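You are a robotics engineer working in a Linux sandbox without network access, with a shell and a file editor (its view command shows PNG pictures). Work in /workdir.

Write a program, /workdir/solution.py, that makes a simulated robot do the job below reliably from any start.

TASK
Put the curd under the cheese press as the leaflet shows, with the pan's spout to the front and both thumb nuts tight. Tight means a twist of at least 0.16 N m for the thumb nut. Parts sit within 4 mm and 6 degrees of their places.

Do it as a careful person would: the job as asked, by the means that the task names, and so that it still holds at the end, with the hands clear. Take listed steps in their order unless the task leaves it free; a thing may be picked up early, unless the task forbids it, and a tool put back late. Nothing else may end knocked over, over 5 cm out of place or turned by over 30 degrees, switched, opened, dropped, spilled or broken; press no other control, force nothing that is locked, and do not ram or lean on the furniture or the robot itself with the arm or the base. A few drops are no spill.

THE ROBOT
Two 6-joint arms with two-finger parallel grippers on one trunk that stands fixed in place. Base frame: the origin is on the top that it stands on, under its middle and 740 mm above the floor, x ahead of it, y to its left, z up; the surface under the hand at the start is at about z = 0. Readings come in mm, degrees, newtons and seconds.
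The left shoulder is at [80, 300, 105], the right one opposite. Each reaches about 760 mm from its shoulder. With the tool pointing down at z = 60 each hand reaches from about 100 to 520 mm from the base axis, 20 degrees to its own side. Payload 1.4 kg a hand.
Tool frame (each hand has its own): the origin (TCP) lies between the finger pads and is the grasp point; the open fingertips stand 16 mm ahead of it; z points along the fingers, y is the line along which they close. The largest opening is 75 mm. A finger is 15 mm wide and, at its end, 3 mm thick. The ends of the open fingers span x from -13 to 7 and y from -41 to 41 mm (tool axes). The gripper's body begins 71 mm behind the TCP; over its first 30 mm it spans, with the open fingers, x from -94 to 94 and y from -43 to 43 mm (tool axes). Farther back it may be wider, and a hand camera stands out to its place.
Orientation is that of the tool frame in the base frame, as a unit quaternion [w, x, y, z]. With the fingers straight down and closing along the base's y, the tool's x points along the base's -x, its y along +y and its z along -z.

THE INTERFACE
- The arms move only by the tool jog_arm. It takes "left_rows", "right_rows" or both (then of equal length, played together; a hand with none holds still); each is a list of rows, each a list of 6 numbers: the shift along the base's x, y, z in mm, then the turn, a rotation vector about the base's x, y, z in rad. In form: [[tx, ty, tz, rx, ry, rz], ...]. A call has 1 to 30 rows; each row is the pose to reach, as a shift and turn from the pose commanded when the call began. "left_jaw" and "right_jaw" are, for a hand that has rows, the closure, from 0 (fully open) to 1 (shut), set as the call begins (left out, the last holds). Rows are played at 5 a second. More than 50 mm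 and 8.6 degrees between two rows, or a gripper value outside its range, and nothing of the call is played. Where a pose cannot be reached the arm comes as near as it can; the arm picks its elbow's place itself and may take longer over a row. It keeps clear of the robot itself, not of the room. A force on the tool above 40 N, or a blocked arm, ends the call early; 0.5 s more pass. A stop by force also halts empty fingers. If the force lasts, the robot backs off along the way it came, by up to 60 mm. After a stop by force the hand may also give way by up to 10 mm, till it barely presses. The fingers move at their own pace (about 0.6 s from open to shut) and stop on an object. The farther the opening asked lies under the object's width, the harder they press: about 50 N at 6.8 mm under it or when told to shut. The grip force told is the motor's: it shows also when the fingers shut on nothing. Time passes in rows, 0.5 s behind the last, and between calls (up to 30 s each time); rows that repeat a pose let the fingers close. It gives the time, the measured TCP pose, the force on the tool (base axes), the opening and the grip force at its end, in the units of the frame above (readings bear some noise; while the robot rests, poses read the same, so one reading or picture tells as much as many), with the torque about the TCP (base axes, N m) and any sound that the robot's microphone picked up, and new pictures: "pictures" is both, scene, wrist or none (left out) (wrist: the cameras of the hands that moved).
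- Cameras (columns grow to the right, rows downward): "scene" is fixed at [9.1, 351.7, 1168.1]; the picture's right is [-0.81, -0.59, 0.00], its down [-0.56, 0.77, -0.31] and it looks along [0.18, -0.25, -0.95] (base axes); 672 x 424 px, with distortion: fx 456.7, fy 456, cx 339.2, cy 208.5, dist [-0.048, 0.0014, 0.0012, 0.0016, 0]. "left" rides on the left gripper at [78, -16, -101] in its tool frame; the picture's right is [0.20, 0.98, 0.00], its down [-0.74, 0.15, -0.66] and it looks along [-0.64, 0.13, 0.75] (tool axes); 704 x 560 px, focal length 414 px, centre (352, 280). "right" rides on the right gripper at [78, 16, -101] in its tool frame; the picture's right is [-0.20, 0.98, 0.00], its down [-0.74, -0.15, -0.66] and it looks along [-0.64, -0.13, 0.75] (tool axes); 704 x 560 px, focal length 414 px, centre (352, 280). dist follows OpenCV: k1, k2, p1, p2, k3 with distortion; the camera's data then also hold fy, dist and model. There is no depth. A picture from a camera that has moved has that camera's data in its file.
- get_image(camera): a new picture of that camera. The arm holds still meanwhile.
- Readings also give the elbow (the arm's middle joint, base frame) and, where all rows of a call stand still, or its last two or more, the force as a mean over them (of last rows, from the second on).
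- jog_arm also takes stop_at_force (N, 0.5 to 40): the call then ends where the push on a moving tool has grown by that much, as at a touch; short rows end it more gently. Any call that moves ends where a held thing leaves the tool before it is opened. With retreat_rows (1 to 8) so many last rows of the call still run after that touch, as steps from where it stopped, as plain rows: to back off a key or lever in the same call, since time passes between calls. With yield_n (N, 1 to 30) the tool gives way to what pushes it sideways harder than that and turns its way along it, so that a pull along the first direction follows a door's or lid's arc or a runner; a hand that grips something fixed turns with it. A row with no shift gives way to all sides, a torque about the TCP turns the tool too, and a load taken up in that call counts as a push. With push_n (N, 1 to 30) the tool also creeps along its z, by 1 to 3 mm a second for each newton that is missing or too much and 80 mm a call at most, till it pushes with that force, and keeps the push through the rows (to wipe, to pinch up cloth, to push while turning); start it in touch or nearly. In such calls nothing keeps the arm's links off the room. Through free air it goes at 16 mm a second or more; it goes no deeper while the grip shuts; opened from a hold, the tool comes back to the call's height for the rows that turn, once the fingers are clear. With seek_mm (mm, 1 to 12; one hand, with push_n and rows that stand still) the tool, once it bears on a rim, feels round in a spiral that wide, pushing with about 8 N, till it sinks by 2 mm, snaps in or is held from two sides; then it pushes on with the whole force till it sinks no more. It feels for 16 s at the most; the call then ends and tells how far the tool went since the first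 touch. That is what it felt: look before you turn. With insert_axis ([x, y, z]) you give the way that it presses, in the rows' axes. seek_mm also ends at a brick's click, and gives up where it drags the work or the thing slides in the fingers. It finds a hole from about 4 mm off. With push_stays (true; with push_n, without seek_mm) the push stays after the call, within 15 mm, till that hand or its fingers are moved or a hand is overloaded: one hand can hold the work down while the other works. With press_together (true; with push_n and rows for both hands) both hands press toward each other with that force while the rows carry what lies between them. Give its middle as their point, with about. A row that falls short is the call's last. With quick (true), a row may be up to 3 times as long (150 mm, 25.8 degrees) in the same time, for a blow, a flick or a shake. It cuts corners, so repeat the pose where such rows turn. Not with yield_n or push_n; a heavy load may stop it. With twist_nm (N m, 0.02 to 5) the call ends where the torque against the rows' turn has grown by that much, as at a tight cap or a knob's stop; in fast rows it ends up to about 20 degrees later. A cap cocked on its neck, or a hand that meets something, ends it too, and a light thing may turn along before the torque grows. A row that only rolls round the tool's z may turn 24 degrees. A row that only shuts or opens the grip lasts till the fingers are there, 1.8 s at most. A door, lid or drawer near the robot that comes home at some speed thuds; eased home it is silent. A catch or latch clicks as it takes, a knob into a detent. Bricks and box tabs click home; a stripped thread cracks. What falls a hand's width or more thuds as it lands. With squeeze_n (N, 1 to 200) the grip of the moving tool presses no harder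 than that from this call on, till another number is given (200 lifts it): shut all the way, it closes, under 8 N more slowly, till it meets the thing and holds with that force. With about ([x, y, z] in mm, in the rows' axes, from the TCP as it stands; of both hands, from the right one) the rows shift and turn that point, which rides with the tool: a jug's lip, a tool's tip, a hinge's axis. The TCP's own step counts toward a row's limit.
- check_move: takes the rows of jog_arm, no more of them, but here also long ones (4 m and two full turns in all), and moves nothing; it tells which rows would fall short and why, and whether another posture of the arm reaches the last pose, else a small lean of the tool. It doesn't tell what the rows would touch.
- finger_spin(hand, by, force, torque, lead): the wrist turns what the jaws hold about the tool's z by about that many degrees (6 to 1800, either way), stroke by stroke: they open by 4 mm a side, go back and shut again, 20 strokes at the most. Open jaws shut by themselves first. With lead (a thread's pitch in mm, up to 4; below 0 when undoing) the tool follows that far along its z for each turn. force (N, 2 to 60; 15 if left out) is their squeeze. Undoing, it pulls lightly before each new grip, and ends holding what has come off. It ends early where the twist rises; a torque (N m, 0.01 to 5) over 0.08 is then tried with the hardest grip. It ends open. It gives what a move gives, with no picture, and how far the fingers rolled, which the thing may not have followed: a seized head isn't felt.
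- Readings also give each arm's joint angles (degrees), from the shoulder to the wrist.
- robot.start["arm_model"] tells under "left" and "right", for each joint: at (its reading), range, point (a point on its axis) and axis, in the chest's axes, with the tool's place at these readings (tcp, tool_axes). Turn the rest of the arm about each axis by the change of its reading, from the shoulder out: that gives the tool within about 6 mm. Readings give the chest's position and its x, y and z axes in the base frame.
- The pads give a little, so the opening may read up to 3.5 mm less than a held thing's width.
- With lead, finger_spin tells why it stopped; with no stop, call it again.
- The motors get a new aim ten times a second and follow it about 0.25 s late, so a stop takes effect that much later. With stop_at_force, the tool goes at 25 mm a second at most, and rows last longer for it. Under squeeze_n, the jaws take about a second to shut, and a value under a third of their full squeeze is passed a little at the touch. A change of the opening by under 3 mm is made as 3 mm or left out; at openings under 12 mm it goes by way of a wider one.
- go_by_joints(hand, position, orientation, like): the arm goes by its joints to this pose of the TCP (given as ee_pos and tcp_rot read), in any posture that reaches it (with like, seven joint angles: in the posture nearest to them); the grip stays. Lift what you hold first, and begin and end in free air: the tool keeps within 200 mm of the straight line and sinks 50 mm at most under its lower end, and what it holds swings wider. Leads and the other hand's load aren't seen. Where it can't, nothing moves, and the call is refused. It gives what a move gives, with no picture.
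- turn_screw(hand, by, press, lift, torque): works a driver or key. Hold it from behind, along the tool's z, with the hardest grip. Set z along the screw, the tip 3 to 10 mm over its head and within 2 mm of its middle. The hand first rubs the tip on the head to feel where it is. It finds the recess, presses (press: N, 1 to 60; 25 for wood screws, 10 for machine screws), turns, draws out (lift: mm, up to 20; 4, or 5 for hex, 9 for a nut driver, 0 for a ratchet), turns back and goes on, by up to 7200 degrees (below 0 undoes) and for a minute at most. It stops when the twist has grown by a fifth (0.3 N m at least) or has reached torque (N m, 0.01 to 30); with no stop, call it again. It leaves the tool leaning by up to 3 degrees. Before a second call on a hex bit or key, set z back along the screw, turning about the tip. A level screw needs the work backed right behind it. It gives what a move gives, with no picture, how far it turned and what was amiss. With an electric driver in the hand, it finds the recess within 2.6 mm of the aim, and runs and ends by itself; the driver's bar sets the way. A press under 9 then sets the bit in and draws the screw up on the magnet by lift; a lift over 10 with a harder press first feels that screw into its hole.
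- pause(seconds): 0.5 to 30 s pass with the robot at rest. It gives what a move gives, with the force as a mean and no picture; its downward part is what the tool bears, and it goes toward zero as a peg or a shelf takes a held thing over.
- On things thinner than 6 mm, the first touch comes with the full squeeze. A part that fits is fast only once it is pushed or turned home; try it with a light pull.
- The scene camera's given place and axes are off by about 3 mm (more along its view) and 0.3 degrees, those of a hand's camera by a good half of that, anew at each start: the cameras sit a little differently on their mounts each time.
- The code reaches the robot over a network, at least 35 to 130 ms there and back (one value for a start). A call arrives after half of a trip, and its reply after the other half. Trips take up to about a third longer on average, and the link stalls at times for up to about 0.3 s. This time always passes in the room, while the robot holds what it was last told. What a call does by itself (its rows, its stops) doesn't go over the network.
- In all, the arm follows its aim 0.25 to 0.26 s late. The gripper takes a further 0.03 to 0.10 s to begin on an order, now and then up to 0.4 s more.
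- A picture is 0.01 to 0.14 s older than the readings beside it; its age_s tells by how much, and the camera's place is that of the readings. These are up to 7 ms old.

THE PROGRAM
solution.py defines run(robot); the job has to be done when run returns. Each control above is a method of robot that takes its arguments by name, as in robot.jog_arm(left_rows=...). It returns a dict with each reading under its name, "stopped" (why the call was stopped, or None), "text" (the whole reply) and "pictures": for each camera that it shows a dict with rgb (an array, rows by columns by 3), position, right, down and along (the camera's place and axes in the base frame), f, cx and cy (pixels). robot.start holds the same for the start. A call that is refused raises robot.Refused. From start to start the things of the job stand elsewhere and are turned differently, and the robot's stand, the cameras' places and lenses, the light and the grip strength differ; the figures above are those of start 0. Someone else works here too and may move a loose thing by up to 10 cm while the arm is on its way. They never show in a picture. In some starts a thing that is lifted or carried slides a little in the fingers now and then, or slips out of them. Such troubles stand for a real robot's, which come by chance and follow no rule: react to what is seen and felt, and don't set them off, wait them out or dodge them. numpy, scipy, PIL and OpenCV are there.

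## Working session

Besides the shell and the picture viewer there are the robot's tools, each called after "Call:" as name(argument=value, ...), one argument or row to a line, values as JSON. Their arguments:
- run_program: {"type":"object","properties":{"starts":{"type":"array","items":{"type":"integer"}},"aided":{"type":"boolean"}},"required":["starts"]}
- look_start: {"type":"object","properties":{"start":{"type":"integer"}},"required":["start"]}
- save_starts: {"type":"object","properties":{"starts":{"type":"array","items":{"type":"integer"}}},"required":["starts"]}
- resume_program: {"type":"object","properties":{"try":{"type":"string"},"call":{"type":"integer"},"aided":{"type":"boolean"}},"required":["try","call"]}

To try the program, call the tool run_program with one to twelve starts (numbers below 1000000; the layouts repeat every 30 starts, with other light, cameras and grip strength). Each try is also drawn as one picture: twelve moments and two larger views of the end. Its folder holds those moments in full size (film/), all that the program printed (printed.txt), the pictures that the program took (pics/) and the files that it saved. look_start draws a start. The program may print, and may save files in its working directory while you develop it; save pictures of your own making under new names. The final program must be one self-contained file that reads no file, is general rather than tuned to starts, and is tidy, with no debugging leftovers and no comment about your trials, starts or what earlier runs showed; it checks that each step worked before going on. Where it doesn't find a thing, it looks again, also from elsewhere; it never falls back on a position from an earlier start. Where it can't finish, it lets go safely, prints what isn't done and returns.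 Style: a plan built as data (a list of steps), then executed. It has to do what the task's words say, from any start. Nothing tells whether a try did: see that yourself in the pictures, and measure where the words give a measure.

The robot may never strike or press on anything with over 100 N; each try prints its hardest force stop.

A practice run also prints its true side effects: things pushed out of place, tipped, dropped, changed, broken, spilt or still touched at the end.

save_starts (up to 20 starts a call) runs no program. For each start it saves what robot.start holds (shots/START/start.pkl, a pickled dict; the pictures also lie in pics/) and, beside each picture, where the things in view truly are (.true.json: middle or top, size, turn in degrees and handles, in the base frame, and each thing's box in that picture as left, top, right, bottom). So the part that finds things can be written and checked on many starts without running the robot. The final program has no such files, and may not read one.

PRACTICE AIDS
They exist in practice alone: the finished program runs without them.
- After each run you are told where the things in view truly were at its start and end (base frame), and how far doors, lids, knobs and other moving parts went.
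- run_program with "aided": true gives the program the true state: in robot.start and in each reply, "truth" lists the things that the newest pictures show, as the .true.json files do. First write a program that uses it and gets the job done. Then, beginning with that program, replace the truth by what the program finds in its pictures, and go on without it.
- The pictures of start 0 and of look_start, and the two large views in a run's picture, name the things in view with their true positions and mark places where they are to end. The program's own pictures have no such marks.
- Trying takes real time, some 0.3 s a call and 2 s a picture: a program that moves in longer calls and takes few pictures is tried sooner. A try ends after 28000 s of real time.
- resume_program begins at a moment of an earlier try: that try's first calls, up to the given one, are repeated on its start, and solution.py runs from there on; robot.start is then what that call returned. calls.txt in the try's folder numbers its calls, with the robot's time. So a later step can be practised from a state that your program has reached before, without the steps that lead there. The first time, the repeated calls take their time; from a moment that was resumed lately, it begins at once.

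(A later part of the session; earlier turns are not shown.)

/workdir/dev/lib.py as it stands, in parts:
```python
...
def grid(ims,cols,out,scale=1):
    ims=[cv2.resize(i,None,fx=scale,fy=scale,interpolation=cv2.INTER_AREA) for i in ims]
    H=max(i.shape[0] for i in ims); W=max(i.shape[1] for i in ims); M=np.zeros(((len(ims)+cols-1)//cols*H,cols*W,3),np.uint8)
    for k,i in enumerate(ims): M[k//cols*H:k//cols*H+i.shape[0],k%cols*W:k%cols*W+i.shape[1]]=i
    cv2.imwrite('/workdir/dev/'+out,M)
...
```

```bash
cd /workdir/dev; cat src/f_cell.py src/g_watch.py
```

```text
# ---------------------------------------------------------------- moving and looking

ROW_MM, ROW_TURN, MAX_ROWS = 40.0, 7.5 * DEG, 30
TRAVEL_GAP, MAX_TRIM = 20.0, 1.5 * DEG
BOUNDS = np.array([760, 740])
REST = np.array([-35, -20, 85, 84, 55, 100]) * DEG


def joint_distance(a, b):
    return norm((a - b) * JOINT_REACH, axis=-1)


def joint_line(a, b, step=15.0):
    return np.linspace(a, b, int(joint_distance(a, b) / step) + 2)


def pose_line(A, B, count=8):
    step = step_between(A, B)
    return np.array([stepped(A, step * share) for share in np.linspace(0, 1, count)])


def eased(poses, pace):
    """Rows of poses along a path, starting and ending gently, cut into calls."""
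    steps = step_between(poses[:-1], poses[1:])
    cost = np.maximum(norm(steps[:, :3], axis=1) / ROW_MM, norm(steps[:, 3:], axis=1) / ROW_TURN) / pace
    along = np.r_[0, np.cumsum(cost + 1e-6)]
    bounds = np.linspace(0, along[-1], int(along[-1] / (MAX_ROWS - 7)) + 2)
    for first, last in zip(bounds, bounds[1:]):
        speeds = np.r_[0.4, np.ones(int(last - first)), 0.6, 0.25, 0.08] if last - first > 0.3 else np.ones(1)
        marks = np.interp(first + (last - first) * np.cumsum(speeds) / speeds.sum(), along, np.arange(len(along)))
        index = np.minimum(marks.astype(int), len(steps) - 1)
        rows = [stepped(poses[i], steps[i] * (mark - i)) for i, mark in zip(index, marks)]
        yield np.array(rows + rows[-1:])


class Cell:
    """The robot and the things around it: safe moves and pictures."""

    def __init__(self, robot):
        self.robot = robot
        self.arms = [Arm(hand) for hand in SIDES]
        self.things = []
        for arm in self.arms:
            arm.read(robot.start)
            arm.aim = arm.reading

    def other(self, arm):
        return self.arms[arm is self.arms[0]]

    def call(self, control, **arguments):
        reply = getattr(self.robot, control)(**arguments)
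        for arm in self.arms:
            arm.read(reply)
        return reply

    def play(self, arm, poses, jaw=None, **options):
        """Play rows of read poses. Returns why the call was stopped, or None."""
        if jaw is not None:
            options[arm.hand + "_jaw"] = float(np.clip(1 - jaw / MAX_OPENING, 0, 1))
        options[arm.hand + "_rows"] = step_between(arm.aim, poses).round(5).tolist()
        reply = self.call("jog_arm", **options)
        arm.aim = arm.reading if reply["stopped"] else poses[-1]
        return reply["stopped"]

    def aims(self, arm, joints):
        if np.any(arm.room(joints) < -2 * DEG):
            raise Trouble(f"the way is out of the {arm.hand} arm's reach")
        return arm.command(joints)

    def follow(self, arm, aims, pace, **options):
        for rows in eased(np.concatenate([arm.aim[None], aims]), pace):
            stopped = self.play(arm, rows, **options)
            if stopped:
                raise Trouble(f"the {arm.hand} arm was stopped: {stopped}")

    def glide(self, arm, pose, pace=0.5, **options):
        """Move the aim straight to where it should bring the tool to a true pose."""
        self.follow(arm, self.aims(arm, arm.joints_for(pose))[None], pace, **options)

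    def settle(self, arm, pose, within=0.7, tries=5):
        """Bring the tool itself to a true pose in free air, trimming the aim against joint friction."""
        self.glide(arm, pose)
        for _ in range(tries):
            miss = step_between(arm.tool, pose)
            if norm(miss * [1, 1, 0.5, 40, 40, 60]) < within:
                break
            arm.trim = (arm.trim + 0.7 * (arm.joints_for(pose) - arm.q)).clip(-MAX_TRIM, MAX_TRIM)
            self.glide(arm, pose)
        return _

    def jaw(self, arm, opening, **options):
        self.play(arm, np.array([arm.aim] * 4), jaw=opening, **options)

    def look(self, arm=None):
        """A new picture from a hand's camera, or else from the scene camera."""
        name = arm.hand if arm else "scene"
        picture = self.robot.get_image(camera=name)["pictures"][name]
        return View(picture, arm, self.blockers(arm))

    def blockers(self, arm):
        covers = [a.cover() for a in self.arms if a is not arm]
        return np.vstack(covers + [FIXTURE_BALLS] + (arm.balls(arm.q, arm.opening)[3:] if arm else []))

    def clearance(self, arm, joints, opening=None, skip=(), tips=0):
        """For each row of joint angles, the least gap between the arm, with its load, and the rest.

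        With `tips`, the load is left out and the finger tips count as that much farther away.
        """
        hand, wrist, fore, upper = arm.balls(joints, arm.opening if opening is None else opening)
        hand[:, :TIP_BALLS, 3] -= tips
        if arm.load and not tips:
            points = moved(arm.tool_at(joints) @ arm.load.pose, arm.load.body)
            hand = np.concatenate([hand, np.pad(points, ((0, 0), (0, 0), (0, 1)))], 1)
        outer = np.concatenate([hand, wrist, fore], 1)
        every = np.concatenate([outer, upper], 1)
        gaps = [(every[..., 2] - every[..., 3]).min(1), (BOUNDS - abs(every[..., :2])).min((1, 2)),
                ball_gap(outer, FIXTURE_BALLS), ball_gap(hand, upper), ball_gap(every, self.other(arm).cover()) - 10]
        gaps += [(thing.distance(outer[..., :3]) - outer[..., 3]).min(1)
                 for thing in self.things if thing is not arm.load and thing not in skip]
        return np.min(gaps, axis=0)

    def route(self, arm, goal, lean):
        """Corners of a path of joint angles that keeps clear and tips the load by no more than `lean`."""
        ends = np.array([arm.q, goal])
        end_gaps = self.clearance(arm, ends) - 3

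        def lack(joints, gap):
            need = (end_gaps + 0.1 * joint_distance(joints[:, None], ends)).min(1).clip(None, gap)
            lacking = need - self.clearance(arm, joints)
            if arm.load:
                leans = np.arccos((arm.tool_at(joints) @ arm.load.pose)[:, 2, 2].clip(-1, 1))
                lacking = np.maximum(lacking, 100 * (leans - lean))
            return lacking

        if lack(joint_line(*ends), TRAVEL_GAP).max() <= 0:
            return ends
        for scatter, gap in ((0.7, TRAVEL_GAP), (1.3, TRAVEL_GAP), (0.7, 14), (1.3, 14), (2.0, 10), (0.8, 8)):
            nodes = self.waypoints(arm, ends, scatter)
            nodes = np.vstack([ends, nodes[lack(nodes, gap) <= 0]])
            lengths = joint_distance(nodes[:, None], nodes) + 1e-6
            costs = lengths + 30 + lengths ** 2 / 2000
            for _ in range(100):
                totals, before = dijkstra(costs, indices=1, return_predecessors=True)
                if np.isinf(totals[0]):
                    break
                path = [0]
                while path[-1] != 1:
                    path.append(before[path[-1]])
                lines = [joint_line(nodes[a], nodes[b]) for a, b in zip(path, path[1:])]
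                lacks = np.split(lack(np.vstack(lines), gap), np.cumsum([len(line) for line in lines]))
                if np.concatenate(lacks).max() <= 0:
                    return nodes[path]
                for line, lacking in zip(lines, lacks):
                    if lacking.max() > 0:
                        away = joint_distance(nodes, line[lacking.argmax()]) ** 2
                        along = ((away[:, None] - away + lengths ** 2) / (2 * lengths)).clip(0, lengths)
                        passing = away[:, None] - along * (away[:, None] - away + lengths ** 2) / lengths + along ** 2
                        costs[passing < (5 + 1.5 * lacking.max()) ** 2] = np.inf
        raise Trouble(f"no clear way for the {arm.hand} arm")

    @staticmethod
    def waypoints(arm, ends, scatter, count=200):
        """Postures straight away from both ends, and others about the way between them, mostly higher."""
        tools = arm.tool_at(ends)[:, None]
        exits = [shift(x, 0, z) @ tools for x in (-150, -100, -50, 0, 70, 140) for z in (0, 30, 70, 120) if x or z]
        exits = arm.joints_for(np.concatenate(exits + [tools @ shift(z=-np.array([40, 90]))], 1)).reshape(-1, 6)
        joints = ends[0] + (ends[1] - ends[0]) * RNG.uniform(-0.3, 1.3, (6 * count, 1)).clip(0, 1)
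        noise = RNG.normal(size=joints.shape) * scatter * RNG.uniform(0.2, 1, (len(joints), 1))
        if arm.load:
            poses = arm.tool_at(joints) @ arm.load.pose
            places = poses[:, :3, 3] + noise[:, :3] * [80, 80, 60] + [0, 0, 50]
            poses = upright(np.c_[places, np.arctan2(poses[:, 1, 0], poses[:, 0, 0]) + noise[:, 3] * 0.5])
            joints = arm.joints_for(poses @ inv(arm.load.pose))
        else:
            joints = joints + (noise * [20, 15, 15, 20, 15, 25] + [0, -12, 0, 0, 0, 0]) * DEG
        joints = np.vstack([exits, joints])
        joints[:, 3] = joints[:, 3].clip(None, JOINT_RANGE[3, 1] - 3 * DEG)
        return joints[arm.room(joints) > 2 * DEG][:len(exits) + count]

    def travel(self, arm, goal, jaw=None, lean=20 * DEG):
        """Go through free air to these joint angles, the slower the less room there is."""
        corners = self.route(arm, goal, lean)
        arm.fix, arm.trim = np.eye(4), np.zeros(6)
        if not arm.load:
            arm.aim = arm.reading
        for a, b in zip(corners, corners[1:]):
            line = joint_line(a, b)
            pace = np.clip(self.clearance(arm, line).min() / 40, 0.3, 0.7 if arm.load else 1.0)
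            self.follow(arm, self.aims(arm, line[1:]), pace, jaw=jaw)

    def park(self, arm):
        if joint_distance(arm.q, REST) > 40:
            self.travel(arm, REST)


# ---------------------------------------------------------------- knowing where things are

RAISED = np.array([0, -10, 75, 75, 90, 0]) * DEG
OVERHEAD = np.array([(swing, -20, 85, 84, 55, 100) for swing in (-75, -47, -19, 9, 37)]) * DEG
SLANTED = np.array([(48, -20, 86, 85, 90, 0), (80, -25, 95, 84, 125, -90)]) * DEG
LOOSE_KINDS = ("mould", "bar", "follower", "pan", "nut", "nut", "spring", "spring")
GOOD_SCORE, GOOD_SHARE = 0.4, 0.5
ON_TABLE = spread((5, 5, 0.7), (0.3, 0.3, 2.5))
VIEW_DOUBT, MOUNTED_DOUBT = spread(0.8, 0.1), spread((0.6, 0.6, 0.3), 0.25)


class Watcher(Cell):
    """Finds and measures the things."""

    def __init__(self, robot):
        super().__init__(robot)
        self.press = self.calibration = None

    def sweep(self, postures):
        views = []
        for arm in self.arms:
            self.park(self.other(arm))
            for posture in postures:
                self.travel(arm, posture, jaw=None if arm.load else 0)
                views.append(self.look(arm))
            self.park(arm)
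        return views + [self.look()]

    def survey(self):
        """Look the table over from above, calibrate the arms on the press and find every part."""
        for arm in self.arms:
            self.travel(arm, RAISED, jaw=0)
        views = self.sweep(np.vstack([OVERHEAD, SLANTED]))
        score, pose = candidates(views, [], "press")[0]
        if score < 0.3:
            raise Trouble("the press was not found")
        self.press = Thing("press", pose)
        self.calibration = Calibration(self.arms, self.press)
        slab = moved(pose, self.press.solids[0].fill(20))
        shown = {view: view.sees(slab, []).mean() for view in views if view.arm}
        for view in sorted(shown, key=shown.get, reverse=True):
            if shown[view] > 0.4:
                self.calibration.sight(view)
        if min(map(len, self.calibration.sightings.values())) < 2:
            raise Trouble("the press was not seen well enough")
        self.things = [self.press]
        for kind in ("leaflet",) + LOOSE_KINDS:
            self.things.append(Thing(kind, shift(z=-1000)))
            self.locate(self.things[-1], views)

    def locate(self, thing, views, within=np.inf):
        """Find a thing on the table in these pictures. Returns whether it was found."""
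        others = [t for t in self.things if t is not thing and t.world[2, 3] > -100]
        for score, pose in candidates(views, others, thing.kind):
            if score > GOOD_SCORE and norm((pose - thing.pose)[:2, 3]) < within:
                thing.pose = pose
                fit([v for v in views if v.arm], {thing: (ON_TABLE, pose)}, [], self.things)
                return True
        return False

    def measure(self, views, thing, doubt):
        """Refine a thing's pose within a covariance. Returns the share of its outline that was found."""
        expected = thing.pose
        thing.pose = expected @ search(views, [thing], thing.world, doubt, self.things)
        return fit(views, {thing: (doubt, expected)}, [], self.things)[0][thing]

    def measure_at_press(self, views, thing, doubt):
        """The same, with the hands' poses measured against the press and what is mounted on it."""
        fixed = [self.press] + [t for t in self.things if t.mounted and t is not thing]
        loose = {}
        for view in views:
            view.arm.fix = np.eye(4)
            loose[view.arm] = 3 * self.calibration.doubt(view.arm, view.q) + VIEW_DOUBT, np.eye(4)
            outlined = [t for t in fixed if t.kind != "spring"]
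            view.arm.fix = inv(search([view], outlined, view.arm.tool_at(view.q), loose[view.arm][0], self.things))
        fit(views, loose, fixed, self.things, (4, 3))
        loose.update({t: (MOUNTED_DOUBT, t.pose) for t in fixed[1:]})
        loose[thing] = doubt, thing.pose
        thing.pose = thing.pose @ search(views, [thing], thing.world, doubt, self.things)
        return fit(views, loose, [self.press], self.things, (4, 3, 2))

    def viewpoint(self, arm, thing, points, keep_out=None, across=None, distance=(150, 340)):
        """Joint angles from which the arm's camera sees these points of a thing well."""
        count, centre = 30000, points.mean(0)
        azimuth, roll = RNG.uniform(-np.pi, np.pi, (2, count))
        dip, away = RNG.uniform(12, 70, count) * DEG, RNG.uniform(*distance, count)
        cameras = (shift(*centre) @ turn(2, azimuth) @ turn(1, np.pi / 2 + dip) @ shift(z=-away)
                   @ turn(2, roll) @ turn(0, RNG.uniform(-22, -6, count) * DEG)
                   @ turn(1, RNG.uniform(-18, 18, count) * DEG))
        joints = arm.joints_for(cameras @ inv(arm.lens(arm.error)))
        merit = -away / 400 - joint_distance(joints, arm.q) / 6000 - abs(dip - 35 * DEG) / 3
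        if across is not None:
            merit += 0.7 * norm(np.cross(unit(centre - cameras[:, :3, 3]), across)[:, 2:], axis=1)
        reached = np.flatnonzero(arm.room(joints) > 4 * DEG)
        order = []
        for batch in np.array_split(reached[np.argsort(-merit[reached])], len(reached) // 150 + 1):
            if len(batch) and len(order) < 60:
                clear = self.clearance(arm, joints[batch]) > TRAVEL_GAP + 5
                if keep_out is not None:
                    clear &= ball_gap(np.concatenate(arm.balls(joints[batch], 0), 1), keep_out) > TRAVEL_GAP + 10
                order += list(batch[clear])
        order = order[:80]
        if not order:
            return None
        picture, blockers = self.robot.start["pictures"][arm.hand], self.blockers(arm)
        rest = [t for t in self.things if t is not thing]
        shown = [View(picture, arm, blockers, joints[k]).sees(points, rest).mean() for k in order]
        return joints[order[np.argmax(merit[order] + 2 * np.array(shown))]]
```

```bash
cd /workdir/dev; cat src/h_work.py x_log.py x_run.py lib.py build.py
```

```text
# ---------------------------------------------------------------- picking up and putting in

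Grip = namedtuple("Grip", "width opening squeeze weight places")
# Places are (x, y, z, yaw in degrees) in the part's frame; the fingers close across the yaw.
GRIPS = {
    "pan": Grip(3, 14, 200, 2.7, [(x, s * 62.5, 14, yaw) for s in SIGNS for x in (-22, 0, 22) for yaw in (0, 180)]
                + [(x, y, 14, yaw) for x, y in ((56.5, -22), (56.5, 0), (56.5, 22), (-56.5, -36), (-56.5, 36))
                   for yaw in (90, -90)]),
    "mould": Grip(3, 22, 200, 4.8, [(0, s * 43.5, MOULD_RIM - 9, 0) for s in SIGNS]),
    "follower": Grip(42, 62, 200, 1.2, [(0, 0, BOSS_TOP - 9, 0)]),
    "bar": Grip(30, 50, 200, 1.0, [(0, -s * y, 11, s * 90) for s in SIGNS for y in (0, 18, 36, 50)]),
    "spring": Grip(18, 40, 15, 0.1, [(0, 0, 19, 0)]),
    "nut": Grip(30, 48, 200, 0.4, [(0, 0, 10, 0)]),
}
TILTS = np.arange(0, 42, 5) * DEG
PAD = shift(z=-10)
FAR_LOOK, NEAR_LOOK, LIFT, HOVER, BACK_OFF = 100, 35, 35, 22, 45
IN_HAND = spread(1.5, 1.5)


def symmetries(kind):
    count = 24 if kind in ROUND else 2 if kind == "bar" else 1
    return turn(2, np.arange(count) * 2 * np.pi / count)


def grasps(kind):
    """Tool poses in the part's frame."""
    places = upright(np.array(GRIPS[kind].places) * [1, 1, 1, DEG])
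    return (places[:, None] @ tool_pointing(0, TILTS) @ PAD).reshape(-1, 4, 4)


class Worker(Watcher):
    """Picks parts up and puts them in their places."""

    def ease(self, arm, part, poses, opening):
        """For each list of tool poses, how comfortably the arm takes them all: 0 is barely, 1 is well."""
        joints = arm.joints_for(poses)
        ease = ((arm.room(joints).min(-1) / DEG - 2) / 12).clip(None, 1)
        fine = ease > 0
        if fine.any():
            gaps = self.clearance(arm, joints[fine].reshape(-1, 6), opening, [part], tips=12)
            ease[fine] = np.minimum(ease[fine], (gaps.reshape(fine.sum(), -1).min(1) - 8) / 14)
        return ease

    def pick_ease(self, arm, part, tools):
        poses = [tools @ shift(z=-back) for back in (0, NEAR_LOOK, FAR_LOOK)] + [shift(z=LIFT) @ tools]
        return self.ease(arm, part, np.stack(poses, -3), GRIPS[part.kind].opening)

    def place_ease(self, arm, part, tools, entry):
        poses = [shift(z=up) @ tools for up in (0, entry / 2, entry + HOVER)] + [tools @ shift(z=-BACK_OFF)]
        return self.ease(arm, part, np.stack(poses, -3), GRIPS[part.kind].opening)

    def plan_grasp(self, arm, part, seat, entry):
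        """The best grasp for taking the part to its seat: (ease, grasp in the part's frame)."""
        held = grasps(part.kind)
        turned = symmetries(part.kind) @ held[:, None]
        picking = self.pick_ease(arm, part, part.pose @ (turned if part.kind in ROUND else held[:, None]))
        placing = self.place_ease(arm, part, seat @ turned, entry).max(1)
        ease = np.minimum(picking, placing[:, None])
        reach = arm.joints_for(part.pose @ turned[:, :ease.shape[1]])
        merit = (ease + 0.2 * (picking + placing[:, None]) + 0.5 * -held[:, None, 2, 2]
                 - 0.08 * np.nan_to_num(abs(reach[..., 5]) + 2 * abs(reach[..., 4] - np.pi / 2)))
        best = np.unravel_index(np.where(ease > 0, merit, ease - 9).argmax(), ease.shape)
        return ease[best], turned[best]

    def pick(self, arm, part, grasp):
        """Look closely, grip and lift. Returns False if the part is no longer where it was."""
        grip, expected = GRIPS[part.kind], part.pose
        self.travel(arm, arm.joints_for(part.pose @ grasp @ shift(z=-FAR_LOOK)), jaw=grip.opening)
        for back in (NEAR_LOOK, 0):
            views = [self.look(arm)]
            share = self.measure(views, part, ON_TABLE)
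            debug(self, views, 'pick')
            print("   look", round(share, 2), untwist(inv(expected) @ part.pose) / U)
            if share < GOOD_SHARE:
                part.pose = expected
                return False
            if part.kind in ROUND:
                part.pose = upright(np.r_[part.pose[:3, 3], state_of(expected)[3]])
            expected = part.pose
            if back:
                self.glide(arm, part.pose @ grasp @ shift(z=-back))
        self.settle(arm, part.pose @ grasp, 1.2, 2)
        before = arm.tool
        self.jaw(arm, 0, squeeze_n=grip.squeeze)
        print("   grip", arm.opening, step_between(before, part.pose @ grasp) / U, step_between(before, arm.tool) / U, arm.force)
        if abs(arm.opening - grip.width + 1.5) > 4:
            raise Trouble(f"the grip missed the {part.kind}")
        part.holder, part.pose, arm.load, arm.bearing = arm, inv(arm.tool) @ part.pose, part, grip.weight
        up = shift(z=LIFT) @ arm.tool
        self.glide(arm, up, 0.3)
        was = part.pose
        views = [self.look(arm)]
        share = self.measure(views, part, IN_HAND)
        debug(self, views, 'held')
        print("   held", round(share, 2), untwist(inv(was) @ part.pose) / U, arm.opening, arm.force, step_between(up, arm.tool) / U)
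        return True

    def align(self, arm, helper, place):
        """Hold the part exactly at a place in free air, by both hands' cameras."""
        part = arm.load
        for _ in range(3):
            n = self.settle(arm, place @ inv(part.pose), 1.5, 3)
            was = part.world
            views = [self.look(a) for a in (arm, helper) if a]
            shares, covariances = self.measure_at_press(views, part, IN_HAND)
            change = untwist(inv(was) @ part.world)
            print("   align", n, {t.kind: round(float(s), 2) for t, s in shares.items()}, change / U, [untwist(v.arm.fix)[:3] for v in views])
            debug(self, views, 'align')
            if norm(change[:2]) < 0.7:
                break

    def wiggle(self, arm, place, radius, rock):
        """Circle the part about a place, ever wider, and come back."""
        t = np.arange(1, MAX_ROWS - 1)
        size = np.minimum(0.3 + t / 24, (t[-1] - t) / 3).clip(0, 1)
        offsets = upright(np.c_[radius * np.cos(t * 1.05), radius * np.sin(t * 1.05), 0 * t, rock * np.sin(t * 0.67)] * size[:, None])
        self.play(arm, self.aims(arm, arm.joints_for(place @ offsets @ inv(arm.load.pose))))

    def lower(self, arm, mouth, seat):
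        """Lead the part in at the mouth of its guide and down to its seat. Returns whether it got there."""
        part = arm.load
        rock = 0 if part.kind in ROUND else 1.3 * DEG

        def height():
            return part.world[2, 3]

        def report(name, place):
            print("     ", name, untwist(inv(place) @ part.world) / U, arm.force)

        for radius in (2.5, 4, 6):
            n = self.settle(arm, mouth @ shift(z=3) @ inv(part.pose), 0.8)
            report(f'hover {n}', mouth)
            self.glide(arm, mouth @ shift(z=-7) @ inv(part.pose), 0.1)
            report('in', mouth)
            if height() > mouth[2, 3] - 3:
                self.wiggle(arm, mouth @ shift(z=-7), radius, rock)
                report('wiggled', mouth)
            if height() < mouth[2, 3] - 3:
                break
        else:
            return False
        for _ in range(12):
            place = seat @ shift(z=max(height() - seat[2, 3] - 14, -5))
            before = height()
            self.glide(arm, place @ inv(part.pose), 0.15)
            report('down', seat)
            if height() > max(place[2, 3] + 5, seat[2, 3] + 1.5):
                self.wiggle(arm, place, 3, rock)
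                report('wiggled', seat)
            if height() < seat[2, 3] + 1.5:
                return True
            if height() > before - 1:
                return False
        return False

    def put(self, arm, seat, mouth):
        part, helper, entry = arm.load, self.other(arm), mouth[2, 3] - seat[2, 3]
        turns = symmetries(part.kind)
        tools = seat @ turns @ inv(part.pose)
        ease = self.place_ease(arm, part, tools, entry)
        away = np.nan_to_num(joint_distance(arm.joints_for(tools), WORKING_POSTURE))
        best = (ease - away / 4000).argmax()
        seat, mouth = seat @ turns[best], mouth @ turns[best]
        print("   place ease", ease[best])
        above = shift(z=entry + HOVER) @ tools[best]
        self.travel(arm, arm.joints_for(above))
        course = arm.joints_for(np.array([above, tools[best], tools[best] @ shift(z=-BACK_OFF)]))
        keep_out = np.concatenate(arm.balls(course, GRIPS[part.kind].opening), 1).reshape(-1, 4)
        points = moved(shift(z=4) @ mouth, part.body)
        sight = unit(seat[:3, 3] - (above @ arm.mount)[:3, 3])
        posture = self.viewpoint(helper, part, points, keep_out, sight)
        self.travel(helper, posture, jaw=0)
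        self.align(arm, helper, mouth @ shift(z=7))
        checkpoint(self, 'aligned')
        print("   lowered", self.lower(arm, mouth, seat))
        arm.bearing = -1.0
        self.glide(arm, arm.tool)
        print("   rest", untwist(inv(seat) @ part.world) / U, arm.force)
        if part.kind == 'nut':
            return
        before = arm.tool
        self.jaw(arm, GRIPS[part.kind].opening, squeeze_n=200)
        print("   open", step_between(before, arm.tool) / U)
        part.pose, part.holder, arm.load = before @ part.pose, None, None
        self.glide(arm, arm.tool @ shift(z=-BACK_OFF))
        views = [self.look(a) for a in (arm, helper)]
        shares, covariances = self.measure_at_press(views, part, spread(2, 1.5))
        debug(self, views, 'end')
        print("   end", {t.kind: round(float(s), 2) for t, s in shares.items()}, untwist(inv(seat) @ part.pose) / U)
        part.mounted = True
        self.park(helper)


import pickle, time, os, sys
np.set_printoptions(precision=2,suppress=True,linewidth=200)
U=np.array([1,1,1,DEG,DEG,DEG])
class Logged:
    def __init__(s,robot):
        s._r=robot; s.start=robot.start; s.Refused=robot.Refused; s.log=[('start',{},robot.start)]; s.n=0
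    def __getattr__(s,name):
        def f(**k):
            o=getattr(s._r,name)(**k); s.n+=1
            s.log.append((name,k,{a:b for a,b in o.items() if a!='pictures'})); return o
        return f
    def save(s): pickle.dump(s.log,open('log.pkl','wb'))
def draw(v,things,z=2,col=(0,0,255),occ=None):
    im=cv2.resize(v.rgb[...,::-1],None,fx=z,fy=z,interpolation=cv2.INTER_CUBIC)
    for t in things:
        for u in v.edges_of(t,things if occ is None else occ)[1]:
            cv2.circle(im,tuple(np.round(((u+.5)*z-.5)*8).astype(int)),7,col,-1,cv2.LINE_AA,3)
    return im
class _P(pickle.Pickler):
    def persistent_id(s,o):
        if isinstance(o,Logged): return ('robot',)
        if isinstance(o,type) and globals().get(o.__name__) is o and o.__module__==__name__: return ('class',o.__name__)
        for k,v in SOLIDS.items():
            if o is v: return ('solids',k)
class _U(pickle.Unpickler):
    def persistent_load(s,i): return s.robot if i[0]=='robot' else globals()[i[1]] if i[0]=='class' else SOLIDS[i[1]]
def dump(o,f):
    with open(f,'wb') as h: _P(h).dump(o)
def load(f,robot=None):
    u=_U(open(f,'rb')); u.robot=robot; return u.load()
def checkpoint(w,name):
    w.calls=w.robot.n; dump(w,f'ck{w.robot.n:04d}_{name}.pkl')
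def debug(c,views,name=''):
    n=c.robot.n
    cv2.imwrite(f'dbg{n:04d}{name}.jpg',np.hstack([draw(v,c.things)[:880][::-1,::-1] for v in views]))
    slim=[]
    for v in views:
        u=View.__new__(View); u.__dict__={k:x for k,x in v.__dict__.items() if k not in('colours','level','busy')}; u.responses={}; slim.append(u)
    dump((c,slim),f'views{n:04d}{name}.pkl')
def begin(robot,cls):
    robot=Logged(robot)
    if RESUME:
        w=load(RESUME,robot); robot.n=w.calls; return w
    return cls(robot)

def run(robot):
    w=begin(robot,Worker); t0=time.process_time()
    try:
        if not w.press: w.survey(); w.done=0; print('survey',time.process_time()-t0)
        get=lambda k:[t for t in w.things if t.kind==k and not t.mounted][0]
        on=lambda k:[t for t in w.things if t.kind==k and t.mounted][0]
        for kind,y,z,entry,guide in (('pan',0,22,6,None),('mould',0,26,6,'pan'),('follower',0,81,27,'mould'),('bar',0,129,68.6,None))[w.done:]:
            for a in w.arms: w.park(a)
            checkpoint(w,kind)
            part=get(kind); S=w.press.pose@shift(0,y,z); M=S@shift(z=entry)
            if guide: M[:2,3]=on(guide).pose[:2,3]
            plans=[w.plan_grasp(a,part,S,entry) for a in w.arms]; k=int(np.argmax([p[0]-p[1][2,2]*.5 for p in plans])); arm=w.arms[k]
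            print(kind,arm.hand,[round(float(p[0]),2) for p in plans],'tilt',round(np.arccos(-plans[k][1][2,2])/DEG),plans[k][1][:3,3],round(time.process_time()-t0))
            assert w.pick(arm,part,plans[k][1])
            w.put(arm,S,M); w.done+=1
        for a in w.arms: w.park(a)
        checkpoint(w,'nut')
    finally: w.robot.save()
import glob, pickle, json, sys, time
for _f in sorted(glob.glob('/workdir/dev/src/*.py')): exec(compile(open(_f).read(),_f,'exec'))
np.set_printoptions(precision=2,suppress=True,linewidth=200)
def draw(v,things,im=None,z=2,col=(0,0,255),occ=None):
    if im is None: im=cv2.resize(v.rgb[...,::-1],None,fx=z,fy=z,interpolation=cv2.INTER_CUBIC)
    for t in things:
        for u in v.edges_of(t,things if occ is None else occ)[1]:
            cv2.circle(im,tuple(np.round(((u+.5)*z-.5)*8).astype(int)),7,col,-1,cv2.LINE_AA,3)
    return im
def true_pose(t):
    k=t['name'].split()[-1]; x,y,_=t['centre']; a=t['yaw']*DEG; z=t['foot_top_z'][0]
    if k=='pan': return k,upright([x,y,z,a+np.pi/2])@shift(13)
    if k in('bar','leaflet'): return k,upright([x,y,z,a+np.pi/2])
    return k,upright([x,y,z,0])
def truth(s):
    out={}
    for c in ('scene','left','right'):
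        for t in json.load(open(f'/workdir/shots/{s%30}/pics/000_{c}.true.json'))['things']: out[t['name'],tuple(t['centre'])]=Thing(*true_pose(t))
    return list(out.values())
def start_view(s):
    d=pickle.load(open(f'/workdir/shots/{s}/start.pkl','rb')); arms=[Arm(h) for h in SIDES]
    for a in arms: a.read(d)
    return View(d['pictures']['scene'],None,np.vstack([a.cover() for a in arms]))
class Fake:
    def __init__(s,log): s.start=log[0][2]
    def get_image(s,camera): return s.reply
def replay(path):
    """cell, views of a logged run"""
    log=pickle.load(open(path+'/log.pkl','rb')); f=Fake(log); c=Cell(f); views=[]
    for name,k,o in log[1:]:
        if name=='get_image':
            f.reply=o; views.append(c.look({a.hand:a for a in c.arms}.get(k['camera'])))
        else:
            for a in c.arms: a.read(o)
    return c,views
def grid(ims,cols,out,scale=1):
    ims=[cv2.resize(i,None,fx=scale,fy=scale,interpolation=cv2.INTER_AREA) for i in ims]
    H=max(i.shape[0] for i in ims); W=max(i.shape[1] for i in ims); M=np.zeros(((len(ims)+cols-1)//cols*H,cols*W,3),np.uint8)
    for k,i in enumerate(ims): M[k//cols*H:k//cols*H+i.shape[0],k%cols*W:k%cols*W+i.shape[1]]=i
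    cv2.imwrite('/workdir/dev/'+out,M)
import os
def calibrated(s,run='010'):
    c,views=replay(f'/workdir/runs/{run}_start{s}'); f=f'/tmp/cal_{run}_{s}.pkl'
    if not os.path.exists(f):
        press=Thing('press',candidates(views,[],'press')[0][1]); cal=Calibration(c.arms,press)
        slab=SOLIDS['press'][0].fill(20); todo=views[1:]
        while todo:
            fr=[v.sees(moved(press.pose,slab),[]).mean() for v in todo]; i=int(np.argmax(fr)); v=todo.pop(i)
            if max(fr)<0.3: break
            cal.sight(v,[press])
        pickle.dump((press.pose,[a.error for a in c.arms]),open(f,'wb'))
    P,E=pickle.load(open(f,'rb'))
    for a,e in zip(c.arms,E): a.error=e
    return c,views,Thing('press',P)
_d=draw; exec(open('/workdir/dev/x_log.py').read()); draw=_d
def ld(pat,k=-1): return load(sorted(glob.glob('/workdir/runs/'+pat))[k])
"""build.py [extra files...] [checkpoint.pkl]: concatenate src + extras into solution.py"""
import glob,sys,os
ck=[a for a in sys.argv[1:] if a.endswith('.pkl')]; ex=[a for a in sys.argv[1:] if a.endswith('.py')]
parts=[open(f).read() for f in sorted(glob.glob('/workdir/dev/src/*.py'))+ex]
if ex: parts.append(f'\nRESUME={os.path.abspath(ck[0]) if ck else None!r}\n')
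open('/workdir/solution.py','w').write(''.join(parts).rstrip()+'\n')
```

```bash
cd /workdir/runs/018_start0; cat printed.txt; ls; ls film
```

```text
survey 25.281468723
pan left [0.8, -0.98] tilt 10 [56.5  23.74 23.85] 26
   look 0.73 [-0.98  1.62 -1.14  0.22  0.03  0.02]
   look 0.77 [ 0.25 -0.43  0.14 -0.1  -0.07 -0.14]
   grip 2.6 [ 0.09 -0.04 -1.23  0.38 -0.02 -0.21] [-0.3   0.2  -0.01  0.31  0.09  0.01] [0.1 0.8 0.4]
   held 0.58 [ 0.01 -0.28 -0.52 -0.91 -0.75  0.44] 2.6 [-0.3  0.1 -1.6] [ 1.34 -0.25 -4.31 -0.11  0.07  0.09]
   place ease 0.8977715686319304
   align 0 {'pan': 0.84, 'press': 0.82} [ 2.13  0.3   0.56  0.91  0.25 -0.28] [array([-0.6 ,  2.03, -0.56]), array([-1.09,  0.69,  0.51])]
   align 0 {'pan': 0.82, 'press': 0.86} [-0.14 -0.22 -0.25  0.42 -0.22  0.17] [array([-0.95,  1.7 , -0.39]), array([-0.84,  0.52,  0.81])]
      hover 1 [-0.6  -0.06  3.4  -0.2   0.12  0.25] [ 1.5 -1.1 -2.4]
      in [ 0.98 -1.01 -0.86 -0.51 -0.2   0.35] [-0.2 -0.8  0.7]
      wiggled [ 1.14 -2.84 -1.67 -1.25 -0.34 -0.12] [ 0.9 -1.2 -0.9]
      hover 1 [-0.13 -0.33  4.09 -0.27 -0.13  0.19] [ 0.7 -0.8 -2. ]
      in [ 0.72 -1.26 -0.88 -0.51 -0.22  0.19] [ 0.7 -0.1 -1.8]
      wiggled [ 0.37 -2.03 -2.14 -0.75 -0.17 -0.14] [-2.   1.5 -2.6]
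      hover 3 [-0.3   0.47  3.43  0.21  0.04  0.17] [-0.2  0.2 -1.9]
      in [ 1.29 -0.66  0.13 -0.18 -0.37  0.21] [ 1.3 -0.6  2.2]
      wiggled [ 3.6  -0.53 -0.58 -0.32 -1.54 -0.18] [ 1.8 -1.3  1.4]
   lowered False
   rest [ 4.36  0.34  4.24  0.25 -1.79 -0.33] [-0.4  0.4  1.7]
   open [-0.    0.21 -0.8   0.08 -0.08  0.01]
   end {'pan': 0.81, 'press': 0.87} [ 2.48 -0.66  3.91 -0.36 -3.13 -0.32]
mould right [1.0, 1.0] tilt 20 [-33.18  28.34  82.4 ] 32
   look 0.97 [-0.74  0.43 -0.98  0.01  0.05  0.  ]
   look 0.94 [ 0.06 -0.07 -0.14  0.03 -0.04 -0.  ]
   grip 3.9 [-0.    0.94  1.23  0.19 -0.41  0.29] [ 0.47  0.58 -1.21 -0.04 -0.53  0.09] [ 1.6  0.5 -0.7]
   held 0.83 [ 1.15  0.29  0.24 -0.15 -0.39 -0.  ] 3.9 [ 0.2 -0.1 -3.9] [-0.45 -1.69 -0.74 -0.43  0.2  -0.19]
   place ease 1.0
   align 1 {'pan': 0.85, 'mould': 0.87, 'press': 0.81} [ 0.17  1.05  0.32 -0.01  0.16  0.13] [array([-1.03,  0.45, -0.06]), array([-0.44, -2.58,  0.76])]
   align 0 {'pan': 0.83, 'mould': 0.86, 'press': 0.81} [-0.24  0.19 -0.13  0.11  0.08  0.09] [array([-0.89,  0.56, -0.06]), array([-0.42, -2.54,  0.78])]
      hover 1 [-0.63 -0.04  2.68  0.05  0.1   0.02] [ 0.1  0.8 -3.3]
      in [ 0.16  0.69 -1.08  0.2  -0.7  -0.04] [-0.1 -0.7 -1.4]
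      wiggled [ 0.8   0.5  -1.13  0.2  -0.8  -0.13] [-0.1 -0.6 -1.7]
      hover 0 [ 0.15 -0.1   3.6   0.09 -0.44 -0.19] [-0.5 -0.8 -3.5]
      in [ 0.73  0.14 -0.72  0.09 -0.57 -0.12] [-0.3 -0.1 -1.1]
      wiggled [ 2.13  0.5  -1.54  0.1  -1.04 -0.09] [-0.2  0.2 -2. ]
      hover 1 [ 0.51  0.1   3.78 -0.06 -0.01 -0.  ] [-0.8 -0.4 -3.3]
      in [ 0.85  0.7   2.99  0.07 -0.59  0.04] [-1.6 -0.2  3.2]
      wiggled [ 3.04  0.69 -2.01 -0.02 -1.04 -0.1 ] [-0.3 -0.5 -2.9]
   lowered False
   rest [ 3.42 -0.87  2.84  0.07 -0.7   0.02] [-0.9  0.2  0.7]
   open [-0.41  0.29  0.1   0.09 -0.09  0.07]
   end {'pan': 0.86, 'mould': 0.86, 'press': 0.81} [ 4.25 -3.38  3.84 -2.22 -2.07  0.01]
follower right [-4.94, 0.83] tilt 20 [-3.42  0.   48.4 ] 37
   look 0.92 [ 0.03  0.86  0.19 -0.05  0.06 -0.  ]
   look 0.92 [-0.28  0.05  0.09  0.07  0.12  0.  ]
   grip 40.6 [ 0.29  0.79  0.2  -0.07  0.14  0.3 ] [-0.09 -0.1  -0.43 -0.14  0.22  0.09] [-0.6 -0.5  1.1]
   held 0.93 [ 0.08 -0.8   0.39 -0.15 -0.02  0.  ] 40.6 [ 0.1  0.  -1.3] [-0.93 -0.16 -4.74 -0.24  0.58 -0.05]
   place ease 0.7977502029934281
   align 1 {'mould': 0.89, 'pan': 0.8, 'follower': 0.82, 'press': 0.77} [ 0.9   0.56  0.26 -0.16  0.15  0.1 ] [array([-1.05,  0.64,  0.13]), array([-0.63, -2.64,  0.7 ])]
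   align 0 {'mould': 0.89, 'pan': 0.8, 'follower': 0.81, 'press': 0.75} [ 0.25 -0.05  0.22  0.06 -0.11  0.02] [array([-1.27,  0.53, -0.02]), array([-0.63, -2.53,  0.74])]
      hover 4 [ 1.2  -0.3   6.94 -0.21 -0.56 -0.11] [-1.3  0.9  5.8]
      in [ 1.32 -0.46  6.16 -0.68 -1.38 -0.04] [-1.6 -0.8  9. ]
      wiggled [ 2.37 -0.8   6.07 -0.66 -1.96 -0.11] [-1.9 -1.9  9. ]
      hover 4 [ 1.96 -0.91  6.68 -0.27 -0.82 -0.05] [-1.  -0.7  5.6]
      in [ 2.   -0.87  5.97 -0.74 -1.47 -0.05] [-2.   0.2 10.1]
      wiggled [ 2.07 -1.1   5.47 -1.32 -1.65  0.09] [-2.5 -1.2  9.8]
      hover 4 [ 2.05 -1.11  6.24 -0.49 -0.68  0.17] [-1.5 -1.3  4.1]
      in [ 2.04 -1.13  6.01 -0.65 -1.12  0.06] [-1.1 -0.2  9.5]
      wiggled [ 2.33 -1.1   5.61 -1.05 -1.78 -0.35] [-2.6 -0.4  9.1]
   lowered False
   rest [ 4.26 -6.28 32.91 -1.05 -1.78 -0.35] [-0.6  0.9  6.8]
   open [ -6.64  -5.78 -11.52  -2.12   2.28   0.04]
   end {'mould': 0.86, 'pan': 0.82, 'follower': 0.29, 'press': 0.8} [ 0.27  1.19 28.5  -1.26 -3.59 -0.33]
bar left [0.39, -4.94] tilt 30 [-0.   23.   19.66] 43
   look 1.0 [-1.27  2.85  0.04  0.19 -0.01  0.51]
   look 0.57 [18.52 -5.49 -0.36  0.16 -0.11  0.54]
   grip 29.4 [ 0.21 -0.79 -0.67 -0.02  0.04 -0.12] [ 0.69  0.2  -0.09  0.09 -0.13  0.03] [-0.2  0.   0.4]
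   held 0.33 [ 1.11 -0.1   0.12  1.07  0.31  0.41] 29.4 [ 0.7 -0.7 -0.8] [-2.29  0.1  -5.79 -0.19  1.14  0.14]
   place ease 0.549087279004993
   align 1 {'mould': 1.0, 'follower': 0.27, 'pan': 0.0, 'bar': 0.48, 'press': 0.84} [ 0.6  -0.99  2.51 -3.73 -1.05  2.54] [array([1.19, 0.88, 0.32]), array([-0.71,  0.11, -1.36])]
   align 1 {'mould': 1.0, 'follower': 0.24, 'pan': 0.04, 'bar': 0.55, 'press': 0.88} [ 0.23 -0.24 -0.95 -0.27 -0.01 -0.69] [array([-0.29, -0.06, -0.5 ]), array([-0.37,  0.19, -0.6 ])]
      hover 4 [-0.04  0.05  4.34 -0.01 -0.11  0.16] [-0.4  0.2 -1.7]
      in [ 0.22 -0.63 -9.92  0.33  0.38  0.12] [ 0.5 -0.6 -0.7]
      down [ 0.48 -0.72 42.05  0.41  0.31  0.14] [ 0.6 -1.  -1.2]
      down [ 0.96 -2.67 36.5  -1.15 -0.78  0.07] [0.9 0.8 2.4]
      wiggled [-0.24 -0.35 26.09  0.18  0.32 -0.19] [-0.2  0.9 -0.5]
      down [ 0.2  -0.98 18.   -0.81 -0.45  0.08] [-0.1  0.   3. ]
      wiggled [ 0.15 -2.13 17.95 -0.97 -0.49 -0.08] [-0.1  0.8  1.7]
      down [ 0.17 -2.21 17.86 -1.64 -1.   -0.12] [-0.1  0.   4.1]
      wiggled [ 0.34 -2.57 17.83 -1.81 -1.02 -0.2 ] [-0.9  0.9  4.1]
   lowered False
   rest [ 0.37 -2.52 18.15 -1.64 -1.   -0.12] [-0.1 -0.9  2.1]
   open [-0.69 -0.5  -0.21 -0.18  0.29 -0.16]
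   end {'mould': 0.57, 'follower': 0.26, 'pan': 0.3, 'bar': 0.44, 'press': 0.66} [-0.29 -1.37 14.88  4.44 -0.05  0.76]
calls.txt
ck0036_pan.pkl
ck0058_aligned.pkl
ck0082_mould.pkl
ck0105_aligned.pkl
ck0127_follower.pkl
ck0148_aligned.pkl
ck0183_bar.pkl
ck0207_aligned.pkl
ck0232_nut.pkl
dbg0039pick.jpg
dbg0041pick.jpg
dbg0046held.jpg
dbg0055align.jpg
dbg0058align.jpg
dbg0077end.jpg
dbg0084pick.jpg
dbg0086pick.jpg
dbg0092held.jpg
dbg0102align.jpg
dbg0105align.jpg
dbg0121end.jpg
dbg0129pick.jpg
dbg0131pick.jpg
dbg0136held.jpg
dbg0145align.jpg
dbg0148align.jpg
dbg0177end.jpg
dbg0185pick.jpg
dbg0187pick.jpg
dbg0192held.jpg
dbg0203align.jpg
dbg0207align.jpg
dbg0225end.jpg
film
film.png
log.pkl
pics
printed.txt
solution.py
views0039pick.pkl
views0041pick.pkl
views0046held.pkl
views0055align.pkl
views0058align.pkl
views0077end.pkl
views0084pick.pkl
views0086pick.pkl
views0092held.pkl
views0102align.pkl
views0105align.pkl
views0121end.pkl
views0129pick.pkl
views0131pick.pkl
views0136held.pkl
views0145align.pkl
views0148align.pkl
views0177end.pkl
views0185pick.pkl
views0187pick.pkl
views0192held.pkl
views0203align.pkl
views0207align.pkl
views0225end.pkl
00_0s.png
01_23s.png
02_51s.png
03_72s.png
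04_114s.png
05_147s.png
06_186s.png
07_236s.png
08_302s.png
09_356s.png
10_440s.png
11_519s.png
```

View /workdir/start0/pics/000_scene.png

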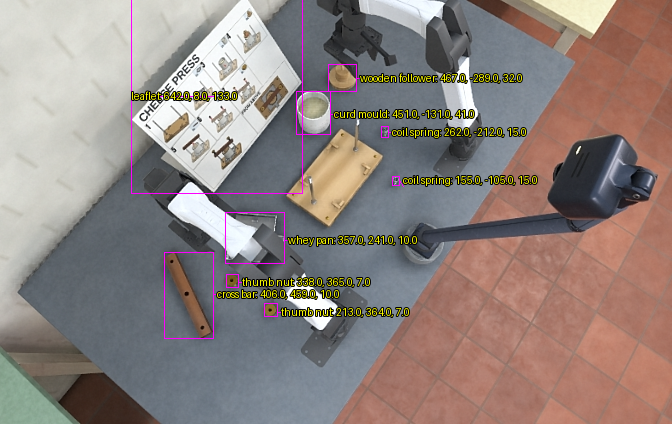

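```bash
cd /workdir/dev; python -c "
from lib import *
ims=[cv2.imread('/workdir/runs/018_start0/'+n) for n in ('dbg0185pick.jpg','dbg0187pick.jpg','dbg0192held.jpg')]+[cv2.resize(cv2.imread('/workdir/runs/018_start0/film/10_440s.png'),(1408,880))]
grid(ims,2,'v.png',0.5)"; sed -n 180,210p /workdir/runs/018_start0/calls.txt
```

```text
180 395.8 s jog_arm
181 400.2 s jog_arm
182 404.7 s jog_arm
183 408.9 s jog_arm
184 414.3 s jog_arm
185 414.4 s get_image
186 416.9 s jog_arm
187 417.0 s get_image
188 419.3 s jog_arm
189 420.4 s jog_arm
190 422.1 s jog_arm
191 424.4 s jog_arm
192 424.4 s get_image
193 427.9 s jog_arm
194 431.1 s jog_arm
195 434.4 s jog_arm
196 437.9 s jog_arm
197 440.3 s jog_arm
198 442.5 s jog_arm
199 444.5 s jog_arm
200 446.1 s jog_arm
201 447.7 s jog_arm
202 447.8 s get_image
203 447.9 s get_image
204 450.9 s jog_arm
205 451.9 s jog_arm
206 452.0 s get_image
207 452.1 s get_image
208 454.4 s jog_arm
209 455.6 s jog_arm
210 456.6 s jog_arm
```

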